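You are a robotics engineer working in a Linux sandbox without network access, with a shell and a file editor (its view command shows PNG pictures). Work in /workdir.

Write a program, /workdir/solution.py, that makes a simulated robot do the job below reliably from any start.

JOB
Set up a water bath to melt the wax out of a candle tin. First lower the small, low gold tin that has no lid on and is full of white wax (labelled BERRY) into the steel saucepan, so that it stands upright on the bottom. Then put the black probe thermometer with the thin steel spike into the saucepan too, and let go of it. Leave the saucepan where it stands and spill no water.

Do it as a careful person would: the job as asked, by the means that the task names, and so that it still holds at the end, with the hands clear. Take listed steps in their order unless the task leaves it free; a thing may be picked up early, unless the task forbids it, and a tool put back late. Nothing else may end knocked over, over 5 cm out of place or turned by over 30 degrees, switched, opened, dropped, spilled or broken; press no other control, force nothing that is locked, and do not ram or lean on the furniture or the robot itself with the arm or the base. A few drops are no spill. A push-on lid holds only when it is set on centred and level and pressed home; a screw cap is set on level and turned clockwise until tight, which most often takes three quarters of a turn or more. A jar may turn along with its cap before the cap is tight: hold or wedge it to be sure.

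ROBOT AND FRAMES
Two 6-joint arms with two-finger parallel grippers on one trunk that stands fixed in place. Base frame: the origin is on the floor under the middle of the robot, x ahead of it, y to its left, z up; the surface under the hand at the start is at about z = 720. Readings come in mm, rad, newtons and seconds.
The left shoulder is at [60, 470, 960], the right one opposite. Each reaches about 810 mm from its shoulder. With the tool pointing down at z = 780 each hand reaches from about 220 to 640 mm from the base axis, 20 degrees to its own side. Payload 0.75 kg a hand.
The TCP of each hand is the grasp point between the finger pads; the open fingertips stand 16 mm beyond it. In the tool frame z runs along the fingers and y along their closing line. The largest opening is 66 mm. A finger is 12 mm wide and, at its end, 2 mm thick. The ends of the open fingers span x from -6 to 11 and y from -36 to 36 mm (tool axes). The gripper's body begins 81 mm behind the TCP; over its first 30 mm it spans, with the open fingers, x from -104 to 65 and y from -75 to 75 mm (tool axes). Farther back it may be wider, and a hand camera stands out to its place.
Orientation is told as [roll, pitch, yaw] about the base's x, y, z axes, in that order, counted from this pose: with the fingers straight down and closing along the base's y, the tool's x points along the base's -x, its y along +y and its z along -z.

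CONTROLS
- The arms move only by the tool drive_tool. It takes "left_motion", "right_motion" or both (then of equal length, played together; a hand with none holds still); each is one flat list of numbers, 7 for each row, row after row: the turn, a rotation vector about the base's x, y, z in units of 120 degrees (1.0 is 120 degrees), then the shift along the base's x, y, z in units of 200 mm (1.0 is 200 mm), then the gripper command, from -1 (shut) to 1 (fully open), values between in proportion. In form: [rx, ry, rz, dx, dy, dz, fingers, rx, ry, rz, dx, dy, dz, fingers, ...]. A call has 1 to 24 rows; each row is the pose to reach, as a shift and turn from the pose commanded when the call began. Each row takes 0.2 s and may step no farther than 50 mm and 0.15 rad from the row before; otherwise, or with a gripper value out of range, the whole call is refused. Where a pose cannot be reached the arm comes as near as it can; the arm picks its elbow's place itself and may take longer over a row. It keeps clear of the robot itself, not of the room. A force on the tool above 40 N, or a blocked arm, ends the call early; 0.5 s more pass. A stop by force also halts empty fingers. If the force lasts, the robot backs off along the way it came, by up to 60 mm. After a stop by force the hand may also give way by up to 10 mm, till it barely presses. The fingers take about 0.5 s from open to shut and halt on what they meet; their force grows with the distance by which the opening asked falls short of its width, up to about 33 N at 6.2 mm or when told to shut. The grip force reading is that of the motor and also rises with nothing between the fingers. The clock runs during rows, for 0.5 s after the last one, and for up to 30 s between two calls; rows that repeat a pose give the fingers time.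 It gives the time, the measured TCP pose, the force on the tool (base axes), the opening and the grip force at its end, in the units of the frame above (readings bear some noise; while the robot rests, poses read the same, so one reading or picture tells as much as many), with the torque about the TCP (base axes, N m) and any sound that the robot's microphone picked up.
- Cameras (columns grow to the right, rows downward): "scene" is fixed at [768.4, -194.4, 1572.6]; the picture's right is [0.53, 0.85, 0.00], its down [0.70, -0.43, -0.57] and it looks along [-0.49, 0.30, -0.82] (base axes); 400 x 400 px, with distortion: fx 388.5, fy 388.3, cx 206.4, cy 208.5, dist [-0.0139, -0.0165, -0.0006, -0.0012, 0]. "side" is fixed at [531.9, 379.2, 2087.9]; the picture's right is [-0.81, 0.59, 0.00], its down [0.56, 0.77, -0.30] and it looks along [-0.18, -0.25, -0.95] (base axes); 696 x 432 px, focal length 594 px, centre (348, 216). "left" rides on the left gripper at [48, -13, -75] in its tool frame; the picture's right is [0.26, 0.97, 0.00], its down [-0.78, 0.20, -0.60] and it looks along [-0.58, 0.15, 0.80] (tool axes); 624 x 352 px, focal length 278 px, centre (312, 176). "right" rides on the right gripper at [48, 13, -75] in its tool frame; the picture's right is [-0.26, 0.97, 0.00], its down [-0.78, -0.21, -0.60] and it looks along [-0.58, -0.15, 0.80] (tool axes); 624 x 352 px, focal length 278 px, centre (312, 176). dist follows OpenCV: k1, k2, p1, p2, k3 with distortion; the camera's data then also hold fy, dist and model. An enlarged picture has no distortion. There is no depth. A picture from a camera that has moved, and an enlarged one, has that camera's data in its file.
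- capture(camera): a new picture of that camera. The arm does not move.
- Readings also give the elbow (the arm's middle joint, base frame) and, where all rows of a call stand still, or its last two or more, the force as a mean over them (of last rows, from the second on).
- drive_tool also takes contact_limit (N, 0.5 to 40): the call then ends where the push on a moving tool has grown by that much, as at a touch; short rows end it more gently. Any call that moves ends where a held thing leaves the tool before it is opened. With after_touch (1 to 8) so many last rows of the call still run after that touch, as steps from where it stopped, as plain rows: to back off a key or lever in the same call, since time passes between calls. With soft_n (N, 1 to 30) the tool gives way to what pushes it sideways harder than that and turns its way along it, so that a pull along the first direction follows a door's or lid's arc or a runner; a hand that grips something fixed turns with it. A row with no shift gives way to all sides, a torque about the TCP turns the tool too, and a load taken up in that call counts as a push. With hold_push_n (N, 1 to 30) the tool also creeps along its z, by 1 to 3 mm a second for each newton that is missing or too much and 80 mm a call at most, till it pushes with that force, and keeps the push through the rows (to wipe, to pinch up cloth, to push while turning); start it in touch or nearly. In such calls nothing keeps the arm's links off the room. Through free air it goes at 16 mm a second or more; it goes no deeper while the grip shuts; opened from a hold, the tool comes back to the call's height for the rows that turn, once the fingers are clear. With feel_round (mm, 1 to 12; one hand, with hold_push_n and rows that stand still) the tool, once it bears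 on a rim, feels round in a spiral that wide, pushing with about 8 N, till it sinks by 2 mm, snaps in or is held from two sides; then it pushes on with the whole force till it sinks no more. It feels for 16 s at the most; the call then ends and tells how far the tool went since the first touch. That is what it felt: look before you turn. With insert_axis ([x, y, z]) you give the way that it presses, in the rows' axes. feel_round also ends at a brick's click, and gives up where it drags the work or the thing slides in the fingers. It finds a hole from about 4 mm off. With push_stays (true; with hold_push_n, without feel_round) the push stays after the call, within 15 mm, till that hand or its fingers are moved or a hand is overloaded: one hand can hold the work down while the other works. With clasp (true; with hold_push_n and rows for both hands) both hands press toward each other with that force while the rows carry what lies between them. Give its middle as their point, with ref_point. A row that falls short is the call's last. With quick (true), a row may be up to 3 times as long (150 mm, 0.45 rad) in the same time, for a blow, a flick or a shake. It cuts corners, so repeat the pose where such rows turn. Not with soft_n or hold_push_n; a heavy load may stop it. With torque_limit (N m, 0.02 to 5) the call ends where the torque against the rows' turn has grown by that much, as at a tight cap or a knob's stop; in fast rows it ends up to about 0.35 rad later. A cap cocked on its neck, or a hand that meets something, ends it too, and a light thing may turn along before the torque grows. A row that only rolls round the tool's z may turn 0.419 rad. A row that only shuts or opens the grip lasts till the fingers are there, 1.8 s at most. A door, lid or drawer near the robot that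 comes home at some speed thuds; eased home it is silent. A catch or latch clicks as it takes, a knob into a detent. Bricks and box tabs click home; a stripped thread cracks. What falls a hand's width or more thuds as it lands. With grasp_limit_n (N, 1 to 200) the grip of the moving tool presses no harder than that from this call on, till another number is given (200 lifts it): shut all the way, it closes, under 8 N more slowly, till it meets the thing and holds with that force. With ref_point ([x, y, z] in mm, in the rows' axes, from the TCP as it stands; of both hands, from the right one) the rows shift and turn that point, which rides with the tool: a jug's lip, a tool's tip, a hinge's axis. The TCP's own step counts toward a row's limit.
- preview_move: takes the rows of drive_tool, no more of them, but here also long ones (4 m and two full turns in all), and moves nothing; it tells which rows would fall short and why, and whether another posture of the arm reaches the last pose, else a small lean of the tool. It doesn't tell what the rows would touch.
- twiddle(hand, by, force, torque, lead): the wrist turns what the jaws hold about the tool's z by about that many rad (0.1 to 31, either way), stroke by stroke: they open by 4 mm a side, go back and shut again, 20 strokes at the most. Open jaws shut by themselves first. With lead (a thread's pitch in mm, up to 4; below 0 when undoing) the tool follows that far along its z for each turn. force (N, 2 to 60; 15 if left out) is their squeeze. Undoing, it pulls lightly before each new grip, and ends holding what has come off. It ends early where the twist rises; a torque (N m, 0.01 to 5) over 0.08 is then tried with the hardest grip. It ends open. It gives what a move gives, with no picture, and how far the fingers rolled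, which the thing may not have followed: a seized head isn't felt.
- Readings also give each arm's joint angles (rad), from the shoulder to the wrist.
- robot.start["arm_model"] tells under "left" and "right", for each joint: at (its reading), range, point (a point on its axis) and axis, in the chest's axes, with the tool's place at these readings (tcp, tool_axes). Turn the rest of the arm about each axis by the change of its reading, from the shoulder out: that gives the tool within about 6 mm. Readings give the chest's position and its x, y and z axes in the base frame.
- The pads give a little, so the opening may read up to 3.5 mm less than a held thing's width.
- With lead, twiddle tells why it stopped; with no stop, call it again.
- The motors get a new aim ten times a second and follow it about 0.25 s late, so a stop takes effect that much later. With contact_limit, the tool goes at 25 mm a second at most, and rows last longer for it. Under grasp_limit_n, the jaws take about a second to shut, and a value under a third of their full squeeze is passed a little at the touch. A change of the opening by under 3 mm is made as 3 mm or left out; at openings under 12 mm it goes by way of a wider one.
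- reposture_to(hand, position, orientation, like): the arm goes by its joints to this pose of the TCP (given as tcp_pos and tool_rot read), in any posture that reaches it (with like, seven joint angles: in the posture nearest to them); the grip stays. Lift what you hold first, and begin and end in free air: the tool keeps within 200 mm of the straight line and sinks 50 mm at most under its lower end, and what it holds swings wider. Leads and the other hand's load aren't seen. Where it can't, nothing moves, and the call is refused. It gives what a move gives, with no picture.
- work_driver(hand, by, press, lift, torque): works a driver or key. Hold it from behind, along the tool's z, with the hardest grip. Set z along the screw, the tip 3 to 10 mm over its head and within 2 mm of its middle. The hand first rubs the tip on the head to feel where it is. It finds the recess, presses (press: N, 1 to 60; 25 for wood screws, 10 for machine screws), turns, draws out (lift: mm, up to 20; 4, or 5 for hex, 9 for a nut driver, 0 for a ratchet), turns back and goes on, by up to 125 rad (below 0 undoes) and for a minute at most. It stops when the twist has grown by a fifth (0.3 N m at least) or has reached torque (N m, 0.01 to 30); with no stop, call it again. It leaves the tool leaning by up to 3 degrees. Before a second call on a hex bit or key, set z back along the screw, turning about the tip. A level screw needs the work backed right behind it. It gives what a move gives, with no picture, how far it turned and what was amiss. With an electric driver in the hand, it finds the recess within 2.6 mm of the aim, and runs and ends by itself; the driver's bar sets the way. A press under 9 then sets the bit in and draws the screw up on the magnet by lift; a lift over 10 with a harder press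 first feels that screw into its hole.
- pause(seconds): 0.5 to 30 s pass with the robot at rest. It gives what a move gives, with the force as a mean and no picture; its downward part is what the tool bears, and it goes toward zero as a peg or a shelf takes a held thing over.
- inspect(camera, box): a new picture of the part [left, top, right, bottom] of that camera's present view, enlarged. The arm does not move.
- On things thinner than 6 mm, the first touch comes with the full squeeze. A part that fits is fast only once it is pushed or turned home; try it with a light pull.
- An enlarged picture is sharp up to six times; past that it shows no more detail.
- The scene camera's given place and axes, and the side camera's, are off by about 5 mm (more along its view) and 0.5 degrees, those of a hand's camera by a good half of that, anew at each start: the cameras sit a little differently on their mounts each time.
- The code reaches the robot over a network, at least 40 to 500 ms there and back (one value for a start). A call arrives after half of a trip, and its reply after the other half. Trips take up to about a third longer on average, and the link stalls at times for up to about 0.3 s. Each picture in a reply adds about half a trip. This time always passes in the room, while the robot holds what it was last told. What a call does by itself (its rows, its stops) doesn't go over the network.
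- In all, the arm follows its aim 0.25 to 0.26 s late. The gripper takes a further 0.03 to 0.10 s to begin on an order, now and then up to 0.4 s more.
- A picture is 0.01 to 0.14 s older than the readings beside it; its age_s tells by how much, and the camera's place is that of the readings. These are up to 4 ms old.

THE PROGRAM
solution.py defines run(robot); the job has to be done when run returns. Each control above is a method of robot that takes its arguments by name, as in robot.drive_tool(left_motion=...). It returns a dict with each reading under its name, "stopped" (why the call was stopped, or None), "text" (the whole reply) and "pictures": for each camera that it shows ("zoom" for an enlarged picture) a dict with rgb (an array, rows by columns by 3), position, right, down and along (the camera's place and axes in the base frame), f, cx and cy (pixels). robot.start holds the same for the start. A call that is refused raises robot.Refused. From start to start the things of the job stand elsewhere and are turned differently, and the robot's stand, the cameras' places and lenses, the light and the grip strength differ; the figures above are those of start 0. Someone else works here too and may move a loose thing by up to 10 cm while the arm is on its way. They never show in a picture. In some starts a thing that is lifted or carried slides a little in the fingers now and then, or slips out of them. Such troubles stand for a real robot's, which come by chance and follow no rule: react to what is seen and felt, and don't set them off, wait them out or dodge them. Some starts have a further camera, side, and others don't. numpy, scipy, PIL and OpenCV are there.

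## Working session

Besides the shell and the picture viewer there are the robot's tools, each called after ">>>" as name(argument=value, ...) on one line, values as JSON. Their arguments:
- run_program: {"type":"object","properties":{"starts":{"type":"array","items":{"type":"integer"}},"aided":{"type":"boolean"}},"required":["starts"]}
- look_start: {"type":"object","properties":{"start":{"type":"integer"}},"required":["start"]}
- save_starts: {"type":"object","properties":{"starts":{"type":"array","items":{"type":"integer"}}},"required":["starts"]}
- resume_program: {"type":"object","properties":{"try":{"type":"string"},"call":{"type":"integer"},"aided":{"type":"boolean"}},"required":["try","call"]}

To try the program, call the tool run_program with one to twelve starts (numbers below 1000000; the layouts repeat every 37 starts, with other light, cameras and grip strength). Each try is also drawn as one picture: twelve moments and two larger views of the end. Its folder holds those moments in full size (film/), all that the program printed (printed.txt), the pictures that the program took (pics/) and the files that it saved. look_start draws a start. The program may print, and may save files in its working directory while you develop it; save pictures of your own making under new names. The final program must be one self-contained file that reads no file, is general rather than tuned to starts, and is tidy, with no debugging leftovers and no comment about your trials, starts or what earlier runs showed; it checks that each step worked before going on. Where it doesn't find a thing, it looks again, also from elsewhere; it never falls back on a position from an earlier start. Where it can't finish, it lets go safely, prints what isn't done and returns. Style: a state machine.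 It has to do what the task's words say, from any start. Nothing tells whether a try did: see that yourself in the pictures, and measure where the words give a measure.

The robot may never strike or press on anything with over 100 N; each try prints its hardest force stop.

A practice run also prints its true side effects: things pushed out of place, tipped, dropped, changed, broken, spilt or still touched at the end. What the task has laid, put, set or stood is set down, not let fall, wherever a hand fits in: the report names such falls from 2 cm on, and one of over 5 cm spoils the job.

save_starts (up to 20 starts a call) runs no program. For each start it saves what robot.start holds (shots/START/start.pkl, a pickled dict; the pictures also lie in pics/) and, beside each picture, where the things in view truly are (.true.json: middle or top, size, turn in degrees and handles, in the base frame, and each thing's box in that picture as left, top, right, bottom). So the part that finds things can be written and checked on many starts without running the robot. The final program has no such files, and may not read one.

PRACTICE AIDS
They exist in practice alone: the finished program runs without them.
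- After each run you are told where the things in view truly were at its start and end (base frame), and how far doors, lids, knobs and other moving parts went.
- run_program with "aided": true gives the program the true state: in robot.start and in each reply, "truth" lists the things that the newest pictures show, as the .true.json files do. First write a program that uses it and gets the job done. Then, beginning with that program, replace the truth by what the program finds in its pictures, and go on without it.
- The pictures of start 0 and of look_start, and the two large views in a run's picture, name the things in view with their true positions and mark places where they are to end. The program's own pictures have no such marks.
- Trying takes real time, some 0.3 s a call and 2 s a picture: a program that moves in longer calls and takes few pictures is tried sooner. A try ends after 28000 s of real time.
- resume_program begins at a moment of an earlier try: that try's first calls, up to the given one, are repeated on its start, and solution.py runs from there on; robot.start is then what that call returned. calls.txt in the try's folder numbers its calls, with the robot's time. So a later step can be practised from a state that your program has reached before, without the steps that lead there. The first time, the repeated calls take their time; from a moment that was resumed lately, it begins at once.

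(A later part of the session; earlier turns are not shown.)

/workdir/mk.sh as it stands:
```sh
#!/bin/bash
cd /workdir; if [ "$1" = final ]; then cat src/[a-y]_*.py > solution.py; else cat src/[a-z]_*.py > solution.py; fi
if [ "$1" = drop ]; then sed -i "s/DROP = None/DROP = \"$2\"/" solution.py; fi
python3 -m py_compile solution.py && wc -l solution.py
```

```bash
cd /workdir && cat src/c_arm.py src/d_plan.py
```

```text
# ---------------------------------------------------------------- arms

UPPER_ARM, FOREARM, WRIST_TO_TCP = 305.9, 300.0, 200.0
CROSSING_HEIGHT = TABLE + 165    # of the TCP, clear of the pan and the stand
HEADINGS = np.arange(24) * 15 * DEG
MOST_FRICTION = 7.0              # N, of the upward force that is read without any touch
NEVER = 1e6                      # the cost of what cannot be done


def beyond(value, easy, limit):
    """A cost that is 0 up to easy, grows to 1 at limit, and forbids what lies past it."""
    share = np.maximum((value - easy) / (limit - easy), 0)
    return np.where(share > 1, NEVER, share ** 2)


def lean_and_yaw(axes):
    """Split a tool's orientation into a turn about the vertical and then a lean (rotation vector)."""
    across = np.cross(-UP, axes[:, 2])
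    lean = across / np.sinc(np.arccos(np.clip(-axes[2, 2], -1, 1)) / np.pi)
    return lean, bearing((turn(-lean) @ axes @ TOOL_DOWN)[:, 0])


class Arm:
    """One arm. Its readings are corrected by skew, the tilt between the hand as read and as it truly
    is, which is learnt from upright things in its camera and turns with the arm's first joint."""

    def __init__(self, robot, name, readings):
        self.robot, self.name, self.readings = robot, name, readings
        self.shoulder = np.add(readings["chest position"], readings["arm_model"][name]["point"][1])
        self.skew, self.skew_doubt = np.zeros(3), 3.5 * DEG
        self.asked_opening = FULL_OPENING
        self.sinking_force = 0.0         # what the joints' friction reads as while the hand comes down freely
        self.stops = 0                   # by force; the slip of a load leaves the fingers shut and is not counted
        self.rest = Pose(self.shoulder + [240, 0, 70], TOOL_DOWN)
        self.mount, self.calibrated = None, False
        self.calibrate(readings["pictures"][name])

    @property
    def opening(self):
        return self.readings[self.name + "_opening"]

    @property
    def upward_force(self):
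        return self.readings[self.name + "_force"][2]

    @property
    def tool(self):
        at = np.array(self.readings[self.name + "_tcp_pos"], float)
        axes = Rotation.from_euler("xyz", self.readings[self.name + "_tool_rot"]).as_matrix() @ TOOL_DOWN
        return Pose(at, self.correction(at) @ axes)

    def correction(self, at):
        return yawed(bearing(at - self.shoulder)) @ turn(self.skew) @ yawed(-bearing(at - self.shoulder))

    def as_read(self, tool):
        return Pose(tool.at, np.swapaxes(self.correction(tool.at), -1, -2) @ tool.axes)

    def calibrate(self, picture):
        nominal = self.as_read(self.tool).inverse() @ camera_of(picture)
        mount = true_mount(picture, nominal, self.opening)
        self.mount, self.calibrated = mount or nominal, mount is not None

    def look(self, hidden=()):
        reply = self.robot.capture(camera=self.name)
        self.readings.update(reply)
        picture, tool = reply["pictures"][self.name], self.tool
        if not self.calibrated and self.opening > FULL_OPENING - 2:
            self.calibrate(picture)
        fingers = [tool.points(solid) for solid in finger_solids(self.opening)]
        return View(picture, tool @ self.mount, fingers + list(hidden))

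    def learn_tilt(self, seen, error):
        """Put the tilt error (a rotation vector) of a thing that stands level down to the hand."""
        at = self.tool.at
        self.skew = self.skew - yawed(-bearing(at - self.shoulder)) @ error
        self.skew_doubt = max(0.7 * self.skew_doubt, 1.5 * DEG)
        return Pose(at + turn(-error) @ (seen.at - at), turn(-error) @ seen.axes)

    def solids(self):
        """Rough outlines of the links and the hand, to blank them out of the fixed cameras' pictures."""
        tool, elbow = self.tool, np.array(self.readings[self.name + "_elbow"], float)
        wrist, ball = tool.points([0, 0, -WRIST_TO_TCP]), 55 * np.vstack([np.eye(3), -np.eye(3)])
        body = list(product((-104, 65), (-75, 75), (-81, -130))) + [(0, 0, -WRIST_TO_TCP)]
        return [np.vstack([self.shoulder + ball, elbow + ball]), np.vstack([elbow + ball, wrist + ball]),
                tool.points(body)] + [tool.points(solid) for solid in finger_solids(self.opening)]

    def strain(self, tools):
        """The cost of the arm's posture for each of these tool poses, by how near its limits it comes."""
        axes = self.as_read(tools).axes
        along = axes[..., 2]
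        wrist = tools.at - WRIST_TO_TCP * along - self.shoulder
        span = np.linalg.norm(wrist, axis=-1)
        hinge = unit(np.cross(UP, wrist))
        bend = np.arccos(np.clip((UPPER_ARM ** 2 + span ** 2 - FOREARM ** 2) / (2 * UPPER_ARM * span), -1, 1))
        rise = np.arcsin(wrist[..., 2] / span) + bend
        elbow = UPPER_ARM * (np.cos(rise)[..., None] * np.cross(hinge, UP) + np.sin(rise)[..., None] * UP)
        forearm = unit(wrist - elbow)
        wrist_hinge = unit(np.cross(forearm, along))
        pitch, roll, spin = (np.arccos(np.clip(np.sum(a * b, -1), -1, 1)) for a, b in
                             ((forearm, along), (hinge, wrist_hinge), (wrist_hinge, axes[..., 1])))
        return (6 * beyond(span, 535, 598) + beyond(-rise, -16 * DEG, -9.2 * DEG) + beyond(-pitch, -0.7, -0.3)
                + beyond(roll, 0.4, 1.2) + beyond(spin, 1.2, 2.8))

    def vantage(self, target, distance, yaw):
        """An easy pose, with about this yaw, that has target in the clear between the fingers, or None."""
        outward = unit(np.cross(target - self.shoulder, UP))
        ways = list(product((0, 10, 20, 30), HEADINGS))
        axes = np.array([turn(lean * DEG * outward) @ yawed(yaw + away) @ TOOL_DOWN for lean, away in ways])
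        tools = Pose(target - axes @ [-0.3 * distance - 30, 0, distance], axes)
        costs = self.strain(tools) + [(lean / 15) ** 2 + 2 * wrap(away) ** 2 for lean, away in ways]
        return tools[costs.argmin()] if costs.min() < NEVER / 10 else None

    def drive(self, shifts, turns):
        grip, height = 2 * self.asked_opening / FULL_OPENING - 1, self.tool.at[2]
        rows = np.hstack([np.divide(turns, 120 * DEG), np.divide(shifts, 200), np.full((len(shifts), 1), grip)])
        reply = self.robot.drive_tool(**{self.name + "_motion": rows.ravel().tolist()})
        self.readings.update(reply)
        if self.tool.at[2] < height - 12:
            self.sinking_force = min(self.upward_force, MOST_FRICTION)
        self.stops += reply["stopped"] is not None and self.opening > 5
        return reply["stopped"] is None

    def fingers(self, opening):
        self.asked_opening = opening
        return self.drive(np.zeros((3, 3)), np.zeros((3, 3)))

    def nudge(self, shift):
        return self.drive([shift], [np.zeros(3)])

    def path(self, start, goal, step):
        """Poses from start to goal, at most step apart, turning the way that the wrist allows."""
        ends = []
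        for pose in (start, goal):
            lean, yaw = lean_and_yaw(pose.axes)
            azimuth = bearing(pose.at - self.shoulder)
            ends.append(np.concatenate([pose.at, lean, [azimuth + wrap(yaw - azimuth)]]))
        way = ends[1] - ends[0]
        count = int(max(np.linalg.norm(way[:3]) / step, (np.linalg.norm(way[3:6]) + abs(way[6])) / 0.12)) + 1
        rows = np.linspace(ends[0], ends[1], count + 1)
        return Pose(rows[:, :3], turn(rows[:, 3:6]) @ yawed(rows[:, 6]) @ TOOL_DOWN)

    def glide(self, goal, step):
        """Ask for the move from the present pose to goal."""
        path = self.path(self.as_read(self.tool), self.as_read(goal), step)
        for first in range(0, len(path.at) - 1, 22):
            rows = path[first + 1:first + 23]
            if not self.drive(rows.at - path.at[first], turn_of(rows.axes @ path.axes[first].T)):
                return False
        return True

    def miss(self, goal):
        """How far the tool is from goal, in place and in angle."""
        tool = self.tool
        return np.linalg.norm(goal.at - tool.at), np.linalg.norm(turn_of(goal.axes @ tool.axes.T))

    def move(self, goal, within=10.0, step=35.0):
        """Go to goal; the soft joints fall short, so ask again for what is left. False if it was stopped."""
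        for _ in range(3 if within > 5 else 7):
            shift, angle = self.miss(goal)
            if shift < within and angle < (1.2 + 0.4 * within) * DEG:
                break
            if not self.glide(goal, step):
                return False
        return True

    def descend(self, goal, within):
        """Come down to goal; False if the hand meets something on the way.
        Its height matters little, so the joints are spared from turning back for it."""
        for _ in range(6):
            if not self.glide(goal, 12) or self.upward_force > MOST_FRICTION + 4:
                return False
            along = goal.axes[:, 2]
            short = (goal.at - self.tool.at) @ along
            if -8 < short < 3:
                goal = goal.shifted(-short * along)
            shift, angle = self.miss(goal)
            if shift < within and angle < 2 * DEG:
                break
        return True

    def sink(self, depth):
        """Go down in short steps, by depth at most. If the hand meets something, ease off it and say so."""
        floor = self.tool.at[2] - depth
        for _ in range(int(depth / 3) + 8):
            height = self.tool.at[2]
            if height < floor + 0.8:
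                break
            if not self.nudge(-np.clip(height - floor, 1.5, 3) * UP):
                return True
            push = self.upward_force - self.sinking_force
            if push > 4 and height - self.tool.at[2] < 1.2:
                self.nudge(min(push / 2, 6) * UP)
                return True
        return False

    def travel(self, goal, height, within=10.0):
        """Rise to height, cross over to goal and come down on it. False if it was stopped."""
        return (self.move(self.tool.raised_to(height)) and self.move(goal.raised_to(height), max(within, 15))
                and self.move(goal, within))

    def back_off(self, distance):
        tool = self.tool
        self.move(tool.shifted(-distance * tool.axes[:, 2]), step=15)

    def park(self):
        """Go to the side, out of the way of the other arm and of the cameras. False if already there."""
        if self.miss(self.rest)[0] < 40:
            return False
        self.travel(self.rest, CROSSING_HEIGHT, 30)
        return True


# ---------------------------------------------------------------- planning

STAND_FRONT, STAND_UNDERSIDE, STAND_TOP = 178.0, 772.0, 835.0
MAP_MIDDLE, MAP_HALF, MAP_STEP = np.array([420.0, 0.0, TABLE]), 420.0, 4.0
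RELAY_COST = 3.0
WIDE_OPENING = {Tin: FULL_OPENING, Probe: 50.0}
NARROW_OPENING = {Tin: FULL_OPENING, Probe: 29.0}


def approach_opening(thing, pose):
    return WIDE_OPENING[thing] - 14 * thing.is_aloft(pose)


def hand_points(opening):
    """Points on the outside of the fingers, the camera and the gripper's body, in the tool frame."""
    points = [(x, sign * (opening / 2 + y), z) for sign in (1, -1) for z, xs, y in (
        (FINGERTIP, (-2, 10), 4.5), (-12, (-12, 14), 16), (-35, (-21, 17), 22), (-58, (-29, 20), 27)) for x in xs]
    points += [(x, y, -66) for x in (45, 65) for y in (-25, 25)]
    points += [(x, y, -81) for x in (-104, -70, -35, 0, 35, 65) for y in (-75, 75)]
    return np.array(points + [(x, y, -81) for x in (-104, 65) for y in (-37, 0, 37)], float)


def body_points(thing):
    if thing is Tin:
        return circle(TIN_RADIUS, 0, 12)
    return np.array([(s - PROBE_GRIP, y, 0) for s in (0, 40, 80) for y in (-10, 10)]
                    + [(s - PROBE_GRIP, 0, 0) for s in (110, 140, 170, PROBE_LENGTH)], float)


def half_chord(radius, offset):
    return np.sqrt(radius ** 2 - offset ** 2)


def leaning_poses(pan, offset, heading, run, inside=True, tip_down=True):
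    """Poses of the thermometer leaning on the rim, along a line that passes the pan's axis by offset.
    Its low end lies run beyond the rim, on the pan's bottom or else on the table."""
    rim = -half_chord(PAN_LIP, offset) if inside else half_chord(PAN_OUTER, offset)
    end, under_end, under_rim = (Probe.TIP, 2.0, PROBE_AXIS) if tip_down else (Probe.REAR, 6.0, 2.0)
    height = PAN_FLOOR * inside + under_end
    slope = np.arctan2(PAN_RIM - height, run) + np.arcsin(under_rim / np.hypot(PAN_RIM - height, run))
    axes = turn(slope[:, None] * ACROSS) @ yawed(0.0 if tip_down else np.pi)
    foot = np.stack([rim + run, offset, np.full_like(run, height)], -1)
    return Pose(pan.at, yawed(heading)) @ Pose(foot - axes @ end, axes)


def leaning_families(pan):
    """All the ways in which the thermometer may come to lean on the pan, one array of poses for each kind."""
    for inside, tip_down in product((True, False), repeat=2):
        offset, heading, run = combinations(np.arange(-63, 64, 3.5), np.arange(144) * 2.5 * DEG,
                                            np.arange(115 if tip_down else 55, 172, 4))
        fit = run < half_chord(PAN_LIP, offset) + half_chord(PAN_INNER, offset) if inside else run > 0
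        yield leaning_poses(pan, offset[fit], heading[fit], run[fit], inside, tip_down)


def holds(thing):
    """Ways to hold a thing, as tool poses in its frame, with their costs."""
    if thing is Tin:
        ways = product((0,), (0, -5, 5, -10, 10, -15, 15, -25, 25, -35, 35, -45, 45), (0, -4, 4))
        grip, depth = np.array([0, 0, 14.0]), 5.0
    else:
        ways = product((0, 180), (-35, -25, -14, -7, 0, 7, 14, 21), (0, -5, 5, -10, 10, -15, 15))
        grip, depth = np.array([0, 0, PROBE_AXIS]), 6.5
    tips, poses, costs = hand_points(WIDE_OPENING[thing]), [], []
    for yaw, pitch, roll in ways:
        axes = Rotation.from_euler("zxy", [yaw, roll, -pitch], degrees=True).as_matrix() @ TOOL_DOWN
        pose = Pose(grip - axes @ [PAD, 0, FINGERTIP - depth], axes)
        poses.append(pose.shifted(max(0.0, -pose.points(tips)[:, 2].min()) * UP))
        costs.append((pitch / 10) ** 2 + (roll / 5) ** 2 if thing is Tin
                     else ((pitch - 9) / 14) ** 2 + (roll / 7) ** 2 + 2 * (yaw != 0))
    return Pose.stack(poses), np.array(costs)


class World:
    """Where the things were last seen, and which parts of the table are bare."""

    def __init__(self):
        self.where = {}
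        self.room = None

    def map_table(self, views):
        """How far each place is from the table's edge and from clutter; the job's things are kept apart."""
        bare = cluttered = False
        for view in views:
            for thing, pose in self.where.items():
                for solid in thing.solids(12.0):
                    view.hide(pose.points(solid))
            _, channels = view.from_above(MAP_MIDDLE, MAP_HALF, MAP_STEP)
            roughness = cv2.morphologyEx(np.nan_to_num(channels), cv2.MORPH_GRADIENT, np.ones((5, 5))).max(-1)
            glare = (channels @ LIGHT > 0) & (roughness < 0.16)
            wood = glare | ((foreign(channels) < 0) & (np.abs(channels @ GOLD) < 0.1))
            bare, cluttered = bare | wood, cluttered | (np.isfinite(channels).all(-1) & ~wood)
        _, parts, sizes, _ = cv2.connectedComponentsWithStats(cv2.erode(bare.astype(np.uint8), None))
        top = (parts > 0) & (sizes[parts, cv2.CC_STAT_AREA] > 0.3 * sizes[1:, cv2.CC_STAT_AREA].max(initial=0))
        table = np.zeros(bare.shape, np.uint8)
        if top.any():
            cv2.fillConvexPoly(table, cv2.convexHull(cv2.findNonZero(top.astype(np.uint8))), 1)
        self.room = MAP_STEP * cv2.distanceTransform(table & (bare | ~cluttered), cv2.DIST_L2, 5)

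    def room_at(self, points):
        cells = np.clip((points[..., :2] - MAP_MIDDLE[:2] + MAP_HALF) / MAP_STEP, 0, len(self.room) - 1)
        cells = np.round(cells).astype(int)
        return self.room[cells[..., 0], cells[..., 1]]

    def from_pan(self, point):
        return np.linalg.norm((point - self.where[Pan].at)[:2])

    def in_pan(self, thing, pose):
        if thing is not Probe:
            return self.from_pan(pose.at) < PAN_OUTER
        foot = min(pose.points([Probe.REAR, Probe.TIP]), key=lambda end: end[2])
        return Probe.is_aloft(pose) and self.from_pan(foot) < PAN_OUTER

    def shift_pan(self, pose):
        """Note the pan's new place; what stands in it goes along. Gives the shift."""
        shift = pose.at - self.where[Pan].at
        for thing in [thing for thing, known in self.where.items() if self.in_pan(thing, known)]:
            self.where[thing] = self.where[thing].shifted(shift)
        return shift

    def from_overhangs(self, points, underside=-np.inf):
        """How far points are from the pan's handle, taken down to the table, and the stand, down to underside."""
        pan, height = self.where[Pan], points[..., 2]
        handle = pan.points([[PAN_OUTER + 15, 0, 0], [HANDLE_END - 15, 0, 0]])[:, :2]
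        return np.minimum(np.max([points[..., 0] - STAND_FRONT, height - STAND_TOP, underside - height], 0),
                          np.maximum(segment_distance(points[..., :2], *handle) - 18, height - pan.at[2] - PAN_RIM))

    def clearance(self, points, carried, underside=-np.inf):
        """How far points are from the overhangs, and from the pan and the other thing, taken down to the table."""
        pan = self.where[Pan]
        flat, height = points[..., :2], points[..., 2] - pan.at[2]
        wall = np.abs(np.linalg.norm(flat - pan.at[:2], axis=-1) - (PAN_OUTER + PAN_INNER) / 2)
        gaps = [self.from_overhangs(points, underside),
                np.maximum(wall - (PAN_OUTER - PAN_INNER) / 2, height - PAN_RIM)]
        if carried is not Tin and Tin in self.where:
            tin = self.where[Tin].at
            gaps.append(np.maximum(np.linalg.norm(flat - tin[:2], axis=-1) - TIN_RADIUS,
                                   points[..., 2] - tin[2] - TIN_HEIGHT))
        if carried is not Probe and Probe in self.where:
            ends = self.where[Probe].points([Probe.REAR, Probe.TIP])[:, :2]
            gaps.append(np.maximum(segment_distance(flat, *ends) - 8, height - 2 * PROBE_AXIS))
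        return np.min(gaps, 0)

    def hand_cost(self, arm, tools, thing, opening):
        """The cost of each tool pose for the arm's posture, there and above, and for its clearance."""
        cost = arm.strain(tools) + 0.3 * arm.strain(tools.shifted(70 * UP))
        open_ = cost < NEVER / 10
        gap = self.clearance(tools[open_].points(hand_points(opening)), thing, STAND_UNDERSIDE).min(-1)
        cost[open_] += 4 * beyond(-gap, -20, -2)
        return cost

    def way_out(self, arm, thing, hold):
        """The least level shift after which nothing overhangs the hand's load."""
        load = arm.tool.points(hold.local(body_points(thing)))
        if self.from_overhangs(load).min() > 12:
            return np.zeros(3)
        shifts = np.pad(square_grid(90, 10).reshape(-1, 2), ((0, 0), (0, 1)))
        tools, loads = Pose(arm.tool.at + shifts, np.tile(arm.tool.axes, (len(shifts), 1, 1))), load + shifts[:, None]
        gap = np.minimum(self.clearance(loads, thing), self.room_at(loads) + 10).min(-1)
        costs = np.linalg.norm(shifts, axis=1) + 8 * np.maximum(20 - gap, 0) + 5 * arm.strain(tools)
        return shifts[costs.argmin()]

    def crossing_height(self, arm, goal, thing, hold):
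        """The lowest height at which the hand and its load get to goal well clear of everything."""
        load = hold.local(body_points(thing))
        for height in np.arange(TABLE + 60, CROSSING_HEIGHT, 15):
            path = arm.path(arm.tool.raised_to(height), goal.raised_to(height), 12)
            points = path.points(np.vstack([load, hand_points(arm.opening)]))
            gap = min(self.clearance(points, thing).min(), points[..., 2].min() - TABLE - 10)
            if gap > 18 and self.room_at(path.points(load)).min() > 10:
                return height
        return CROSSING_HEIGHT

    def places_in_pan(self, thing):
        """Poses in which the thing may rest in the pan, with their costs."""
        pan = self.where[Pan]
        if thing is Tin:
            off, side, yaw = combinations((12, 18, 24), HEADINGS[::2], HEADINGS)
            spots = pan.at + off[:, None] * (yawed(side) @ AHEAD) + PAN_FLOOR * UP
            return Pose(spots, yawed(yaw)), (24 - off) / 8
        offset, heading, spare = combinations(np.arange(-28, 29, 4), HEADINGS, (9, 5))
        poses = leaning_poses(pan, offset, heading, half_chord(PAN_LIP, offset) + half_chord(PAN_INNER - spare, offset))
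        line = poses.points(np.linspace(Probe.REAR, Probe.TIP, 40))[..., :2]
        off, to_tin = (np.linalg.norm(line - other.at[:2], axis=-1).min(-1) for other in (pan, self.where[Tin]))
        to_handle = np.linalg.norm(line[:, 0] - pan.points(PAN_OUTER * AHEAD)[:2], axis=-1)
        return poses, ((off / 32) ** 2 + (9 - spare) / 2.5 + 2 * beyond(TIN_RADIUS - to_tin, -18, -5)
                       + beyond(-to_handle, -60, -30))

    def places_on_table(self, thing, arms):
        """Free places that all these arms come near: poses by place and heading, with their costs."""
        spots = np.pad(square_grid(260, 20).reshape(-1, 2), ((0, 0), (0, 1))) + MAP_MIDDLE
        near = np.max([np.linalg.norm((spots - arm.shoulder)[:, :2], axis=1) for arm in arms], 0) < 645
        beside_pan = np.linalg.norm((spots - self.where[Pan].at)[:, :2], axis=1) > PAN_OUTER
        spots = spots[near & beside_pan & (self.room_at(spots) > 20)]
        shape = (len(spots), len(HEADINGS))
        poses = Pose(np.broadcast_to(spots[:, None], shape + (3,)), np.broadcast_to(yawed(HEADINGS), shape + (3, 3)))
        points = poses.points(body_points(thing))
        gap = np.minimum(self.room_at(points), self.clearance(points, thing)).min(-1)
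        return poses, 3 * beyond(-gap, -55, -12)

    def pick_costs(self, arm, thing, ways):
        """For each hold, the cheapest frame of the thing (the round tin has many) to take it by, and its cost.
        The arm errs most along its reach, so the fingers, which barely span the tin, had better close across it."""
        seen = self.where[thing]
        poses = Pose.stack([Pose(seen.at, yawed(yaw)) for yaw in HEADINGS] if thing is Tin else [seen])
        tools, opening = poses[:, None] @ ways, approach_opening(thing, seen)
        beside = np.array([[PAD, sign * (opening / 2 + 14), FINGERTIP] for sign in (1, -1)])
        crowding = np.clip(1 - self.room_at(tools.points(beside)) / 12, 0, 1).sum(-1)
        costs = self.hand_cost(arm, tools, thing, opening) + 0.7 * crowding
        if thing is Tin:
            costs += np.cos(bearing(tools.axes[..., 1]) - bearing(seen.at - arm.shoulder)) ** 2
        return poses[costs.argmin(0)], costs.min(0)

    def place_costs(self, arm, thing, places, costs, ways):
        """The cost of setting the thing down, for each place and each hold."""
        total = np.full(costs.shape + (len(ways.at),), NEVER)
        fit = costs < NEVER / 10
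        total[fit] = costs[fit][:, None] + self.hand_cost(arm, places[fit][:, None] @ ways, thing,
                                                          NARROW_OPENING[thing])
        return total

    def best_place_in_pan(self, arm, thing, hold):
        """The best place for a thing that is in the hand, sparing needless turns; None if there is none."""
        places, costs = self.places_in_pan(thing)
        turning = np.linalg.norm(turn_of(places.axes @ hold.axes @ arm.tool.axes.T), axis=-1)
        total = self.place_costs(arm, thing, places, costs + 0.2 * turning, Pose.stack([hold]))[:, 0]
        return places[total.argmin()] if total.min() < NEVER / 10 else None

    def plan(self, thing, arms):
        """The next carry: into the pan, or to a place on the table from which it can be taken there."""
        ways, way_costs = holds(thing)
        in_pan, in_pan_costs = self.places_in_pan(thing)
        picks = {arm: self.pick_costs(arm, thing, ways) for arm in arms}
        finish = {arm: self.place_costs(arm, thing, in_pan, in_pan_costs, ways) + way_costs for arm in arms}
        options = []
        for arm in arms:
            total = finish[arm] + picks[arm][1]
            place, way = np.unravel_index(total.argmin(), total.shape)
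            options.append(Carry(total.min(), arm, picks[arm][0][way], ways[way], in_pan[place], True))
        if all(option.cost > RELAY_COST for option in options):
            spots, spot_costs = self.places_on_table(thing, arms)
            if spot_costs.size:
                there = {arm: self.place_costs(arm, thing, spots, spot_costs / 2, ways) for arm in arms}
                onward = np.min([(there[arm] + finish[arm].min(0)).min(-1) for arm in arms], 0)
                if thing is Tin:
                    onward = onward.min(1, keepdims=True)
                for arm in arms:
                    total = there[arm] + onward[..., None] + picks[arm][1] + way_costs + RELAY_COST
                    spot, heading, way = np.unravel_index(total.argmin(), total.shape)
                    options.append(Carry(total.min(), arm, picks[arm][0][way], ways[way], spots[spot, heading], False))
        return min((option for option in options if option.cost < NEVER / 10), key=lambda o: o.cost, default=None)


@dataclass
class Carry:
    cost: float
    arm: Arm
    source: Pose                 # the thing where it is taken
    hold: Pose                   # the tool in the thing's frame
    place: Pose                  # the thing where it is set down
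    into_pan: bool
    tries: int = 0
    may_press: bool = False      # it is seen to have no buttons underneath
```

```bash
cd /workdir && cat src/e_job.py src/z_dev.py
```

```text
# ---------------------------------------------------------------- the job

GRIPPED_OPENING = {Tin: (48.0, 62.0), Probe: (12.0, 26.0)}
MOST_SLIDE = {Tin: 10.0, Probe: 4.0}
HEADROOM = {Tin: 16.0, Probe: 35.0}              # under the stand or the pan's handle
# The stages of an approach: the hand's height over its grip, how exactly it goes there,
# and how far from where it was expected the thing may then be seen.
STAGES = {Tin: ((110, 8, 35), (72, 5, 20), (40, 2.5, 20), (21, 2.5, 8), (3, 2.5, 8)),
          Probe: ((110, 8, 35), (65, 5, 20), (32, 2.5, 20), (8, 2.5, 8))}
LOOKOUTS = [np.array([x, side * y, TABLE]) for side in (-1, 1)
            for x, y in ((330, 330), (510, 330), (510, 110), (330, 110))]
MOST_STEPS, MOST_STOPS, MOST_SWEEPS, MOST_DOUBTS = 220, 8, 2, 4


class Job:
    """The state machine. Each state is a method that returns the next one, or None at the end."""

    def __init__(self, robot):
        self.robot, self.readings = robot, dict(robot.start)
        self.arms = [Arm(robot, name, self.readings) for name in ("left", "right")]
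        self.fixed_cameras = [name for name in ("scene", "side") if name in robot.start["pictures"]]
        self.world = World()
        self.where = self.world.where
        self.to_do = [Tin, Probe]
        self.carry = None
        self.pan_seen_by = None
        self.misses = []                 # things, and places where a hand's camera did not find them
        self.sweeps = 0
        self.doubts = 0                  # how often a thing was put back as a precaution

    @property
    def thing(self):
        return self.to_do[0]

    @property
    def arm(self):
        return self.carry.arm

    @property
    def missing(self):
        return [thing for thing in [Pan] + self.to_do if thing not in self.where]

    def run(self):
        state, steps = self.survey, 0
        try:
            while state and steps < MOST_STEPS and sum(arm.stops for arm in self.arms) < MOST_STOPS:
                state, steps = state(), steps + 1
        except self.robot.Refused as refusal:
            print("A call was refused:", refusal)
        self.finish()

    def finish(self):
        """Set down whatever is held, clear the hands and tell how things stand."""
        if self.to_do and self.carry and self.holding():
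            self.put_back()
            self.let_go()
        for arm in self.arms:
            arm.park()
        if self.to_do:
            print("Not done: not seen to be in the saucepan:", ", ".join(thing.name for thing in self.to_do))
        else:
            print("Done: the tin stands in the saucepan and the thermometer leans in it.")

    # ---- seeing

    def fixed_view(self, camera):
        reply = self.robot.capture(camera=camera)
        self.readings.update(reply)
        return View(reply["pictures"][camera], hidden=[solid for arm in self.arms for solid in arm.solids()])

    def find_with_fixed(self, camera, view, thing):
        """Rough places in the whole view, each tested in an enlarged picture.
        One where a hand has missed the thing comes last, and after two misses it is left out."""
        def misses_at(pose):
            return sum(what is thing and np.linalg.norm((pose.at - at)[:2]) < 25 for what, at in self.misses)

        height, width = view.channels.shape[:2]
        for rough in sorted(thing.candidates(view, MAP_MIDDLE, 330, 5), key=misses_at):
            outline = view.project(rough.points(drum(thing.size, 2 * thing.middle)))
            box = np.clip([outline.min(0), outline.max(0)], 0, [width, height]).astype(int)
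            if np.min(box[1] - box[0]) < 16 or misses_at(rough) > 1:
                continue
            zoom = View(self.robot.inspect(camera=camera, box=box.ravel().tolist())["pictures"]["zoom"])
            fit = locate(zoom, thing, rough.at, 20, thing.spread(0, 0), 1)
            if fit:
                return Pan.with_handle(view, fit.pose) if thing is Pan else fit.pose
        return None

    def find_with_hand(self, arm, view, thing, near, learn=True):
        """The thing as this hand's camera sees it near the given pose, or None."""
        if thing.is_aloft(near):
            return self.find_leaning(view, near)
        spread = thing.spread(10, arm.skew_doubt if learn else 0)
        fit = best_fit(view, thing, [near], spread, least_seen=0.05 if thing is Pan else 0.25)
        if thing is Probe and (fit is None or fit.support < 0.8):
            fit = better(fit, best_fit(view, thing, thing.variants(near), spread))
        if fit is None or fit.support < 0.8:
            fit = better(fit, locate(view, thing, near.at, 110, spread))
        if fit is None:
            return None
        if fit.seen < 0.25:              # enough to tell that it has not been moved, but no more
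            return near
        pose = fit.pose
        if learn and fit.seen > 0.5:
            error = np.cross(UP, pose.axes[:, 2])
            if thing is Probe:
                error = pose.axes[:, 1] * (error @ pose.axes[:, 1])
            pose = arm.learn_tilt(pose, error)
            view.camera = arm.tool @ arm.mount
        pose = thing.levelled(pose)
        return pose if thing is Probe else Pose(pose.at, near.axes)

    def look_down(self, arm, target, distance, away=0.0):
        """Bring this hand's camera over target, turned by about away; its view, or None."""
        goal = arm.vantage(target, distance, lean_and_yaw(arm.tool.axes)[1] + away)
        if goal is None:
            return None
        self.make_way(arm)
        arm.asked_opening = FULL_OPENING
        return arm.look() if arm.travel(goal, CROSSING_HEIGHT, 6) else None

    def find_leaning(self, view, guess):
        """The thermometer where it leans on the pan's rim (or only seems to, and lies beside it), or None."""
        pan, spread = self.where[Pan], [6, 6, 5, 0, 0.05, 0.08]
        fit = guess and best_fit(view, ProbeAloft, ProbeAloft.variants(guess), spread)
        if not fit or fit.support < 0.7:
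            starts = [pose for poses in leaning_families(pan) for pose in ProbeAloft.likeliest(view, poses, 3)]
            fit = better(fit, best_fit(view, ProbeAloft, starts, spread, least_seen=0.8))
        if fit is None or self.world.in_pan(Probe, fit.pose):
            return fit and fit.pose
        flat = locate(view, Probe, np.append(fit.pose.at[:2], pan.at[2]), 90, Probe.spread(10, 0.03))
        if flat and flat.support > fit.support:
            return Probe.levelled(flat.pose)
        return fit.pose if fit.support > Probe.least_support else None

    def find_tin_in_pan(self, view):
        """The tin if it stands upright on the pan's bottom, or None."""
        bottom = self.where[Pan].at + PAN_FLOOR * UP
        fit = locate(view, Tin, bottom, 60, Tin.spread(5, 0.03), 3)
        if fit is None or abs(fit.pose.at[2] - bottom[2]) > 10 or fit.pose.axes[2, 2] < np.cos(8 * DEG):
            return None
        return Tin.levelled(fit.pose) if self.world.in_pan(Tin, fit.pose) else None

    def look_into_pan(self, arm, things):
        """Note the places of the pan and of these things in it, looking from other sides too if need be.
        Gives what was not seen."""
        unseen = [Pan] + things
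        for away in (0.0, 1.0, -2.0):
            view = self.look_down(arm, self.where[Pan].at + PAN_RIM * UP, 120, away)
            pan = view and self.find_with_hand(arm, view, Pan, self.where[Pan])
            if pan:
                self.world.shift_pan(pan)
                self.pan_seen_by = arm
                poses = {thing: self.find_tin_in_pan(view) if thing is Tin
                         else self.find_leaning(view, self.where.get(Probe)) for thing in unseen if thing is not Pan}
                self.where.update({thing: pose for thing, pose in poses.items() if pose})
                unseen = [thing for thing, pose in poses.items() if not pose]
            if not unseen:
                break
        return unseen

    def forget(self, things):
        for thing in things:
            self.where.pop(thing, None)
            if thing is Pan:
                self.pan_seen_by = None

    def note_miss(self, thing):
        self.misses.append((thing, self.where[thing].at))
        self.forget([thing])

    def look_again(self):
        """The state in which to look for a thing that is no longer under the hand."""
        near_pan = self.world.from_pan(self.arm.tool.at) < PAN_OUTER + (25 if self.thing is Tin else 150)
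        return self.recover if near_pan else self.search

    def holding(self):
        low, high = GRIPPED_OPENING[self.thing]
        return self.arm.asked_opening == 0 and low < self.arm.opening < high

    def check_hold(self, view):
        """Note how the thing now sits in the fingers and blank it out of the view. False if it was not seen."""
        held = self.arm.tool @ self.carry.hold.inverse()
        look = ProbeAloft if self.thing is Probe else Tin
        spread = [4, 1.5, 3, 0, 0.08, 0.02] if self.thing is Probe else [4, 4, 4, 0.06, 0.06, 0]
        slid = [held.shifted(-share * MOST_SLIDE[self.thing] * UP) for share in (0.7, 1.5)]
        swung = [held @ Pose(np.zeros(3), turn(angle * ACROSS)) for angle in (-0.4, -0.2, 0.2, 0.4)]
        fit = best_fit(view, look, [held], spread)
        for starts in (slid, swung):
            fit = better(fit, best_fit(view, look, starts, spread))
        if fit:
            held = fit.pose
            self.carry.hold = held.inverse() @ self.arm.tool
        for solid in self.thing.solids(3.0):
            view.hide(held.points(solid))
        return fit is not None

    # ---- moving

    def nearest_arm(self, point):
        return min(self.arms, key=lambda arm: np.linalg.norm(point - arm.shoulder))

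    def make_way(self, arm):
        for other in self.arms:
            if other is not arm:
                other.park()

    def above_place(self):
        """The hand's pose before it lowers its load. A spike enters the pan well short of the far wall."""
        carry = self.carry
        if not carry.into_pan:
            return (carry.place @ carry.hold).shifted(35 * UP)
        short = yawed(carry.place.yaw) @ AHEAD * (20 if self.thing is Probe else 0)
        return (carry.place @ carry.hold).shifted((PAN_RIM + 15) * UP - short)

    def touch_down(self):
        """Sink till the thing is felt to rest or, if it may not be pressed, to just short of its place."""
        arm, carry = self.arm, self.carry
        above = arm.tool.at[2] - (carry.place @ carry.hold).at[2]
        return arm.sink(above + 18 if carry.may_press else above - 5) or not carry.may_press

    def let_go(self):
        self.where[self.thing] = self.arm.tool @ self.carry.hold.inverse()
        self.arm.fingers(NARROW_OPENING[self.thing])
        self.arm.back_off(70)

    # ---- states

    def survey(self):
        """Find whatever is not known, with the fixed cameras."""
        views = []
        for camera in self.fixed_cameras:
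            views.append(self.fixed_view(camera))
            for thing in self.missing:
                pose = self.find_with_fixed(camera, views[-1], thing)
                if pose:
                    self.where[thing] = pose
        if self.missing:
            return self.search
        if self.world.room is None or self.misses:
            self.world.map_table(views)
        return self.plan

    def search(self):
        """Clear the fixed cameras' view; if that was done, go over the table with the hands' cameras."""
        if any([arm.park() for arm in self.arms]):
            return self.survey
        self.sweeps += 1
        if self.sweeps > MOST_SWEEPS:
            return None
        for target in LOOKOUTS:
            arm = self.nearest_arm(target)
            view = self.look_down(arm, target, 165)
            for thing in self.missing if view else ():
                fit = locate(view, thing, target, 170, thing.spread(10, arm.skew_doubt), 3)
                if fit:
                    pose = thing.levelled(fit.pose)
                    self.where[thing] = Pan.with_handle(view, pose) if thing is Pan else pose
            if not self.missing:
                return self.survey
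        return self.recover if self.missing == [self.thing] else self.search

    def plan(self):
        """Choose the next carry: which arm, which hold and which place."""
        if self.missing:
            return self.survey
        if self.world.in_pan(self.thing, self.where[self.thing]):
            print(f"The {self.thing.name} has fallen into the saucepan before it could be set down.")
            return self.check_pan
        carry = self.world.plan(self.thing, self.arms)
        if carry is None:
            self.forget([self.thing])
            return self.search
        self.carry, self.sweeps = carry, 0
        self.make_way(carry.arm)
        return self.view_pan if carry.into_pan and self.pan_seen_by is not carry.arm else self.approach

    def view_pan(self):
        """The hand that is to fill the pan sees it first, while nothing in the fingers hides it."""
        if Pan in self.look_into_pan(self.arm, [] if self.thing is Tin else [Tin]):
            self.note_miss(Pan)
        return self.plan

    def approach(self):
        """Come down on the thing in stages, looking at each, till the open fingers stand around it."""
        arm, carry, thing = self.arm, self.carry, self.thing
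        arm.asked_opening = approach_opening(thing, carry.source)
        for stage, (height, within, leeway) in enumerate(STAGES[thing]):
            grip = carry.source @ carry.hold
            goal = grip.shifted(-height * grip.axes[:, 2])
            if stage == 0:
                arrived = arm.travel(goal.shifted(25 * goal.axes[:, 0]), CROSSING_HEIGHT, within)
            else:
                arrived = arm.descend(goal, within)
            if arrived and height < 10:
                arm.sink(arm.tool.at[2] - grip.at[2] + 3 * thing.is_aloft(carry.source))
            view = arm.look()
            seen = self.find_with_hand(arm, view, thing, carry.source, learn=stage in (1, 2))
            if seen is None:
                self.note_miss(thing)
                break
            moved = np.linalg.norm((seen.at - carry.source.at)[:2]) + 40 * abs(wrap(seen.yaw - carry.source.yaw))
            self.where[thing] = carry.source = seen
            carry.may_press = carry.may_press or thing is Tin or Probe.shows_buttons(view, seen)
            if moved > leeway or not arrived:
                break
        else:
            return self.grasp
        arm.back_off(max(100 - height, 0))
        return self.plan if seen else self.look_again()

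    def grasp(self):
        """Shut the fingers, which centres the thing between them, lift it a little and see that it sits deep."""
        arm, carry, planned = self.arm, self.carry, self.carry.hold
        arm.fingers(0.0)
        if not self.holding():
            return self.lost
        hold = carry.source.inverse() @ arm.tool
        carry.hold = hold.shifted(-hold.axes[:, 1] * ((hold.at - planned.at) @ hold.axes[:, 1]))
        way_out = self.world.way_out(arm, self.thing, carry.hold)
        arm.move(arm.tool.shifted((HEADROOM[self.thing] if way_out.any() else 35) * UP), step=15)
        seen = self.check_hold(arm.look())
        if not self.holding():
            return self.lost
        firm = seen and (planned.at - carry.hold.at) @ planned.axes[:, 2] < MOST_SLIDE[self.thing]
        if not firm and self.doubts < MOST_DOUBTS:
            self.doubts += 1
            return self.put_back
        carry.source = carry.source.shifted(way_out)
        arm.move(arm.tool.shifted(way_out), 6, step=20)
        return self.bring if self.holding() else self.lost

    def bring(self):
        """Carry the thing to just above its place, as low as is safe, and check hold and pan from there."""
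        arm, carry, thing = self.arm, self.carry, self.thing
        carry.tries += 1
        if carry.into_pan:
            carry.place = self.world.best_place_in_pan(arm, thing, carry.hold)
        elif abs(carry.source.at[2] - TABLE) < 15:
            carry.place = Pose(np.append(carry.place.at[:2], carry.source.at[2]), carry.place.axes)
        if carry.place is None or carry.tries > 3:
            return self.put_back
        goal = self.above_place()
        arrived = arm.travel(goal, self.world.crossing_height(arm, goal, thing, carry.hold), 30)
        view = arm.look()
        if not self.holding():
            return self.lost
        self.check_hold(view)
        if not arrived:
            return self.bring
        pan = self.find_with_hand(arm, view, Pan, self.where[Pan]) if carry.into_pan else None
        if pan:
            shift = self.world.shift_pan(pan)
            carry.place = carry.place.shifted(shift)
            return self.set_down if np.linalg.norm(shift) < 25 else self.bring
        if carry.into_pan and self.doubts < MOST_DOUBTS:
            self.doubts, self.pan_seen_by = self.doubts + 2, None
            return self.put_back
        return self.set_down

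    def set_down(self):
        """Lower the thing, making up for any slide in the fingers, till it rests."""
        arm, carry, outline = self.arm, self.carry, body_points(self.thing)
        if carry.into_pan and np.linalg.norm((self.above_place().at - arm.tool.at)[:2]) > 12:
            arm.move(self.above_place(), 20)
        for _ in range(3):
            goal = carry.place @ carry.hold
            arrived = arm.descend(goal.shifted(10 * UP), 2.5)
            view = arm.look()
            if not self.holding():
                return self.release if arm.miss(goal)[0] < 15 else self.lost
            self.check_hold(view)
            astray = (arm.tool @ carry.hold.inverse()).points(outline) - carry.place.points(outline)
            in_line = np.abs(astray - astray[:, 2].mean() * UP).max() < 7
            if in_line or not arrived:
                break
        resting = not arrived and in_line and astray[:, 2].mean() < 5
        if resting or (arrived and self.touch_down()) or not self.holding():
            return self.release
        arm.move(arm.tool.raised_to(CROSSING_HEIGHT + 20))
        return self.bring

    def put_back(self):
        """Set the thing down where it was taken, to begin afresh."""
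        arm, carry = self.arm, self.carry
        carry.place, carry.into_pan = carry.source, False
        goal = (carry.place @ carry.hold).shifted(12 * UP)
        if arm.miss(goal)[0] > 45:
            arm.travel(goal.shifted(25 * UP), CROSSING_HEIGHT + 20)
        if not self.holding():
            return self.lost
        if arm.descend(goal, 3):
            self.touch_down()
        return self.release

    def release(self):
        self.let_go()
        if self.carry.into_pan:
            return self.check_pan
        arm, thing = self.arm, self.thing
        seen = self.find_with_hand(arm, arm.look(), thing, thing.levelled(self.where.pop(thing)), learn=False)
        if seen:
            self.where[thing] = seen
        return self.plan

    def lost(self):
        """The fingers are empty: the thing has slipped out, or was missed."""
        arm = self.arm
        arm.fingers(NARROW_OPENING[self.thing])
        arm.move(arm.tool.raised_to(CROSSING_HEIGHT))
        self.forget([self.thing])
        return self.look_again()

    def recover(self):
        """See whether the thing has fallen into or against the pan."""
        unseen = self.look_into_pan(self.pan_seen_by or self.nearest_arm(self.where[Pan].at), [self.thing])
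        self.forget(unseen)
        return self.search if unseen else self.plan

    def check_pan(self):
        """A step counts as done only when the pan is seen to hold all that it should by now."""
        expected = [Tin] if self.thing is Tin else [Tin, Probe]
        unseen = self.look_into_pan(self.pan_seen_by or self.nearest_arm(self.where[Pan].at), expected)
        if self.thing in unseen:
            self.forget({Pan, self.thing} & set(unseen))
            return self.search
        if not self.world.in_pan(self.thing, self.where[self.thing]):
            return self.plan
        if self.thing is Probe:
            self.to_do = unseen
            return None
        self.to_do.remove(Tin)
        return self.plan


def run(robot):
    Job(robot).run()




# ---- dev hook
import pickle, time, traceback
np.set_printoptions(precision=1, suppress=True, linewidth=170)
_log = open("log.txt", "w"); _n = [0]; _job = [None]; _views = []; _moves = []
def L(*a): print(*a, file=_log, flush=True)
_init = View.__init__
def _vi(self, picture, camera=None, hidden=()):
    _init(self, picture, camera, hidden); self.rgb = picture["rgb"]; _n[0] += 1; self.n = _n[0]
    _views.append(({k: v for k, v in picture.items()}, self.camera.at, self.camera.axes, [np.array(h) for h in hidden]))
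    self.im = np.ascontiguousarray(np.asarray(self.rgb)[:, :, ::-1]).copy(); cv2.imwrite("o%03d.jpg" % self.n, self.im)
View.__init__ = _vi
_bf = best_fit; _fe = fit_edges; _all = []; _calls = []
def fit_edges(*a):
    f = _fe(*a); _all.append(f); return f
def best_fit(view, thing, starts, spread, *a, **k):
    _all.clear(); starts = list(starts); f = _bf(view, thing, starts, spread, *a, **k)
    if not starts: L('  no starts'); return f
    g = f or max(_all, key=lambda x: x.support)
    _calls.append((view.n, thing.__name__, [(s.at, s.axes) for s in starts], list(spread), (g.pose.at, g.pose.axes), bool(f)))
    m = thing.edges(g.pose.local(view.camera.at))
    for u in view.project(g.pose.points(m[:, :3])):
        if np.all(np.abs(u) < 5000): cv2.circle(view.im, tuple(np.round(u * 16).astype(int)), 14, (0, 255, 0) if f else (0, 0, 255), -1, cv2.LINE_AA, 4)
    cv2.imwrite("o%03d.jpg" % view.n, view.im)
    L("  fit o%03d %s %s sup %.2f seen %.2f" % (view.n, thing.name[:5], "ok" if f else "NO", g.support, g.seen), g.pose.at, "d", g.pose.at - starts[0].at, "n", g.pose.axes[:2, 2] / DEG, "yaw %.0f" % (g.pose.yaw / DEG))
    return f
_dr = Arm.drive; DROP = None; _left = [0]
def _drive(self, shifts, turns, *a, **k):
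    if DROP and _seq[-1] in ("bring", "set_down") and _job[0].thing.__name__ == DROP and _job[0].carry.into_pan and _left[0] >= 0:
        _left[0] -= len(shifts)
        if _left[0] < 0:
            m = len(shifts) + _left[0] + 1; _dr(self, shifts[:m], turns[:m]); L("    TEST OPENING at", self.tool.at); print("test opening at", self.tool.at, "from pan %.0f" % _job[0].world.from_pan(self.tool.at))
            self.asked_opening = self.opening + 9; _dr(self, np.zeros((1, 3)), np.zeros((1, 3))); self.asked_opening = 0.0; _dr(self, np.zeros((3, 3)), np.zeros((3, 3)))
            return False
    r0 = {k: v for k, v in self.readings.items() if k.startswith(self.name)}; t0 = self.tool; ok = _dr(self, shifts, turns, *a, **k); t1 = self.tool; r = self.readings
    L("    %s t%.0f cmd" % (self.name[0], r["t"]), np.array(shifts[-1]), np.array(turns[-1]) / DEG, "got", t1.at - t0.at, turn_of(t1.axes @ t0.axes.T) / DEG, "at", t1.at, "F", np.round(r[self.name + "_force"]).astype(int), "op %.1f" % self.opening, r["stopped"] or "")
    _moves.append((self.name, np.array(shifts), np.array(turns), r0, {k: v for k, v in r.items() if k.startswith(self.name)}, r['stopped']))
    return ok
Arm.drive = _drive
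_seq = []
def _wrap(name):
    f = getattr(Job, name)
    def g(self):
        c = self.carry; _seq.append(name); _job[0] = self
        L("== %s t%.0f" % (name, self.readings["t"]), *([c.arm.name, self.to_do and self.thing.name, "cost %.1f" % c.cost, "src", c.source.at, "hold", c.hold.at, turn_of(c.hold.axes @ TOOL_DOWN) / DEG] + (["place", c.place.at, "%.0f" % (c.place.yaw / DEG)] if c.place else []) + ["skew", c.arm.skew / DEG] if c else []))
        r = f(self)
        if name == "finish":
            odd = [s for s in _seq if s not in ("survey", "plan", "view_pan", "approach", "grasp", "bring", "set_down", "release", "check_pan", "finish")]
            print("t%.0f" % self.readings["t"], "surveys", _seq.count("survey"), "approaches", _seq.count("approach"), "grasps", _seq.count("grasp"), *odd)
        return r
    setattr(Job, name, g)
for _name in "survey search plan view_pan approach grasp bring set_down release put_back lost recover check_pan finish".split(): _wrap(_name)
_main = run
def run(robot):
    _left[0] = int(np.random.default_rng(int(robot.start['pictures']['scene']['rgb'].sum())).integers(9, 27))
    try: _main(robot)
    except Exception: L(traceback.format_exc()); raise
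    finally: pickle.dump({"views": _views, "calls": _calls, "moves": _moves, "model": robot.start["arm_model"]}, open("views.pkl", "wb"))
```

```bash
cd /workdir && ./mk.sh && ls runs | tail -5 && cat lg.sh ev.sh dg.sh res.py
```

```text
1570 solution.py
016_start90
016_start91
016_start92
016_start93
016_start95
#!/bin/bash
sed 's/  */ /g; s/\[ /[/g; s/\. / /g; s/\.\]/]/g; s/ \]/]/g' /workdir/runs/$1/log.txt | cut -c1-175
#!/bin/bash
# ev.sh run pattern before after
/workdir/lg.sh $1 | grep -B$3 -A$4 -E "$2" | grep -v "^== plan" | sed -E 's/^(== [a-z_]+ t[0-9]+ .)[a-z]+ (.)[a-z ]+cost/\1\2 c/' | cut -c1-${5:-165}
#!/bin/bash
# dg.sh run from-pattern : states and fits only
/workdir/lg.sh $1 | sed -n "/$2/,\$p" | grep -E "^==|fit|TEST|op [0-9.]+ [a-zA-Z]|cmd \[0 0 0\] \[0 0 0\]" | grep -v -E "^== plan|sauce|candl" | sed -E 's/^(== [a-z_]+ t[0-9]+ .)[a-z]+ (.)[a-z ]+cost/\1\2 c/; s/ skew.*//; s/cmd \[0 0 0\] \[0 0 0\] got.* at/fingers at/; s/^(== (lost|recover|search|survey|release|check_pan|finish|set_down) t[0-9]+).*/\1/' | cut -c1-${3:-125}
import sys,glob,re
# brief digest of a batch of runs
for d in sorted(glob.glob('/workdir/runs/%s_start*'%sys.argv[1]),key=lambda x:int(x.split('start')[-1])):
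    L=open(d+'/log.txt').read().split('\n'); out=[]
    for l in L:
        if l.startswith('=='):
            w=l.split(); out.append({'survey':'S','plan':'','view_pan':'V','approach':' A'+(w[3][0]+w[4][0] if len(w)>4 else ''),'grasp':'G','bring':'B','set_down':'D','release':'R','check_pan':'C','finish':' F'}.get(w[1],' <'+w[1]+'>'))
        elif re.search(r'op [\d.]+ \S',l): out.append(' !'+re.split(r'op [\d.]+ ',l)[1][:28]+'! ')
    print(d.split('start')[-1],''.join(out),'|',open(d+'/printed.txt').read().strip().replace('\n',' ')[:70] if 'Done' not in open(d+'/printed.txt').read() else '')
```

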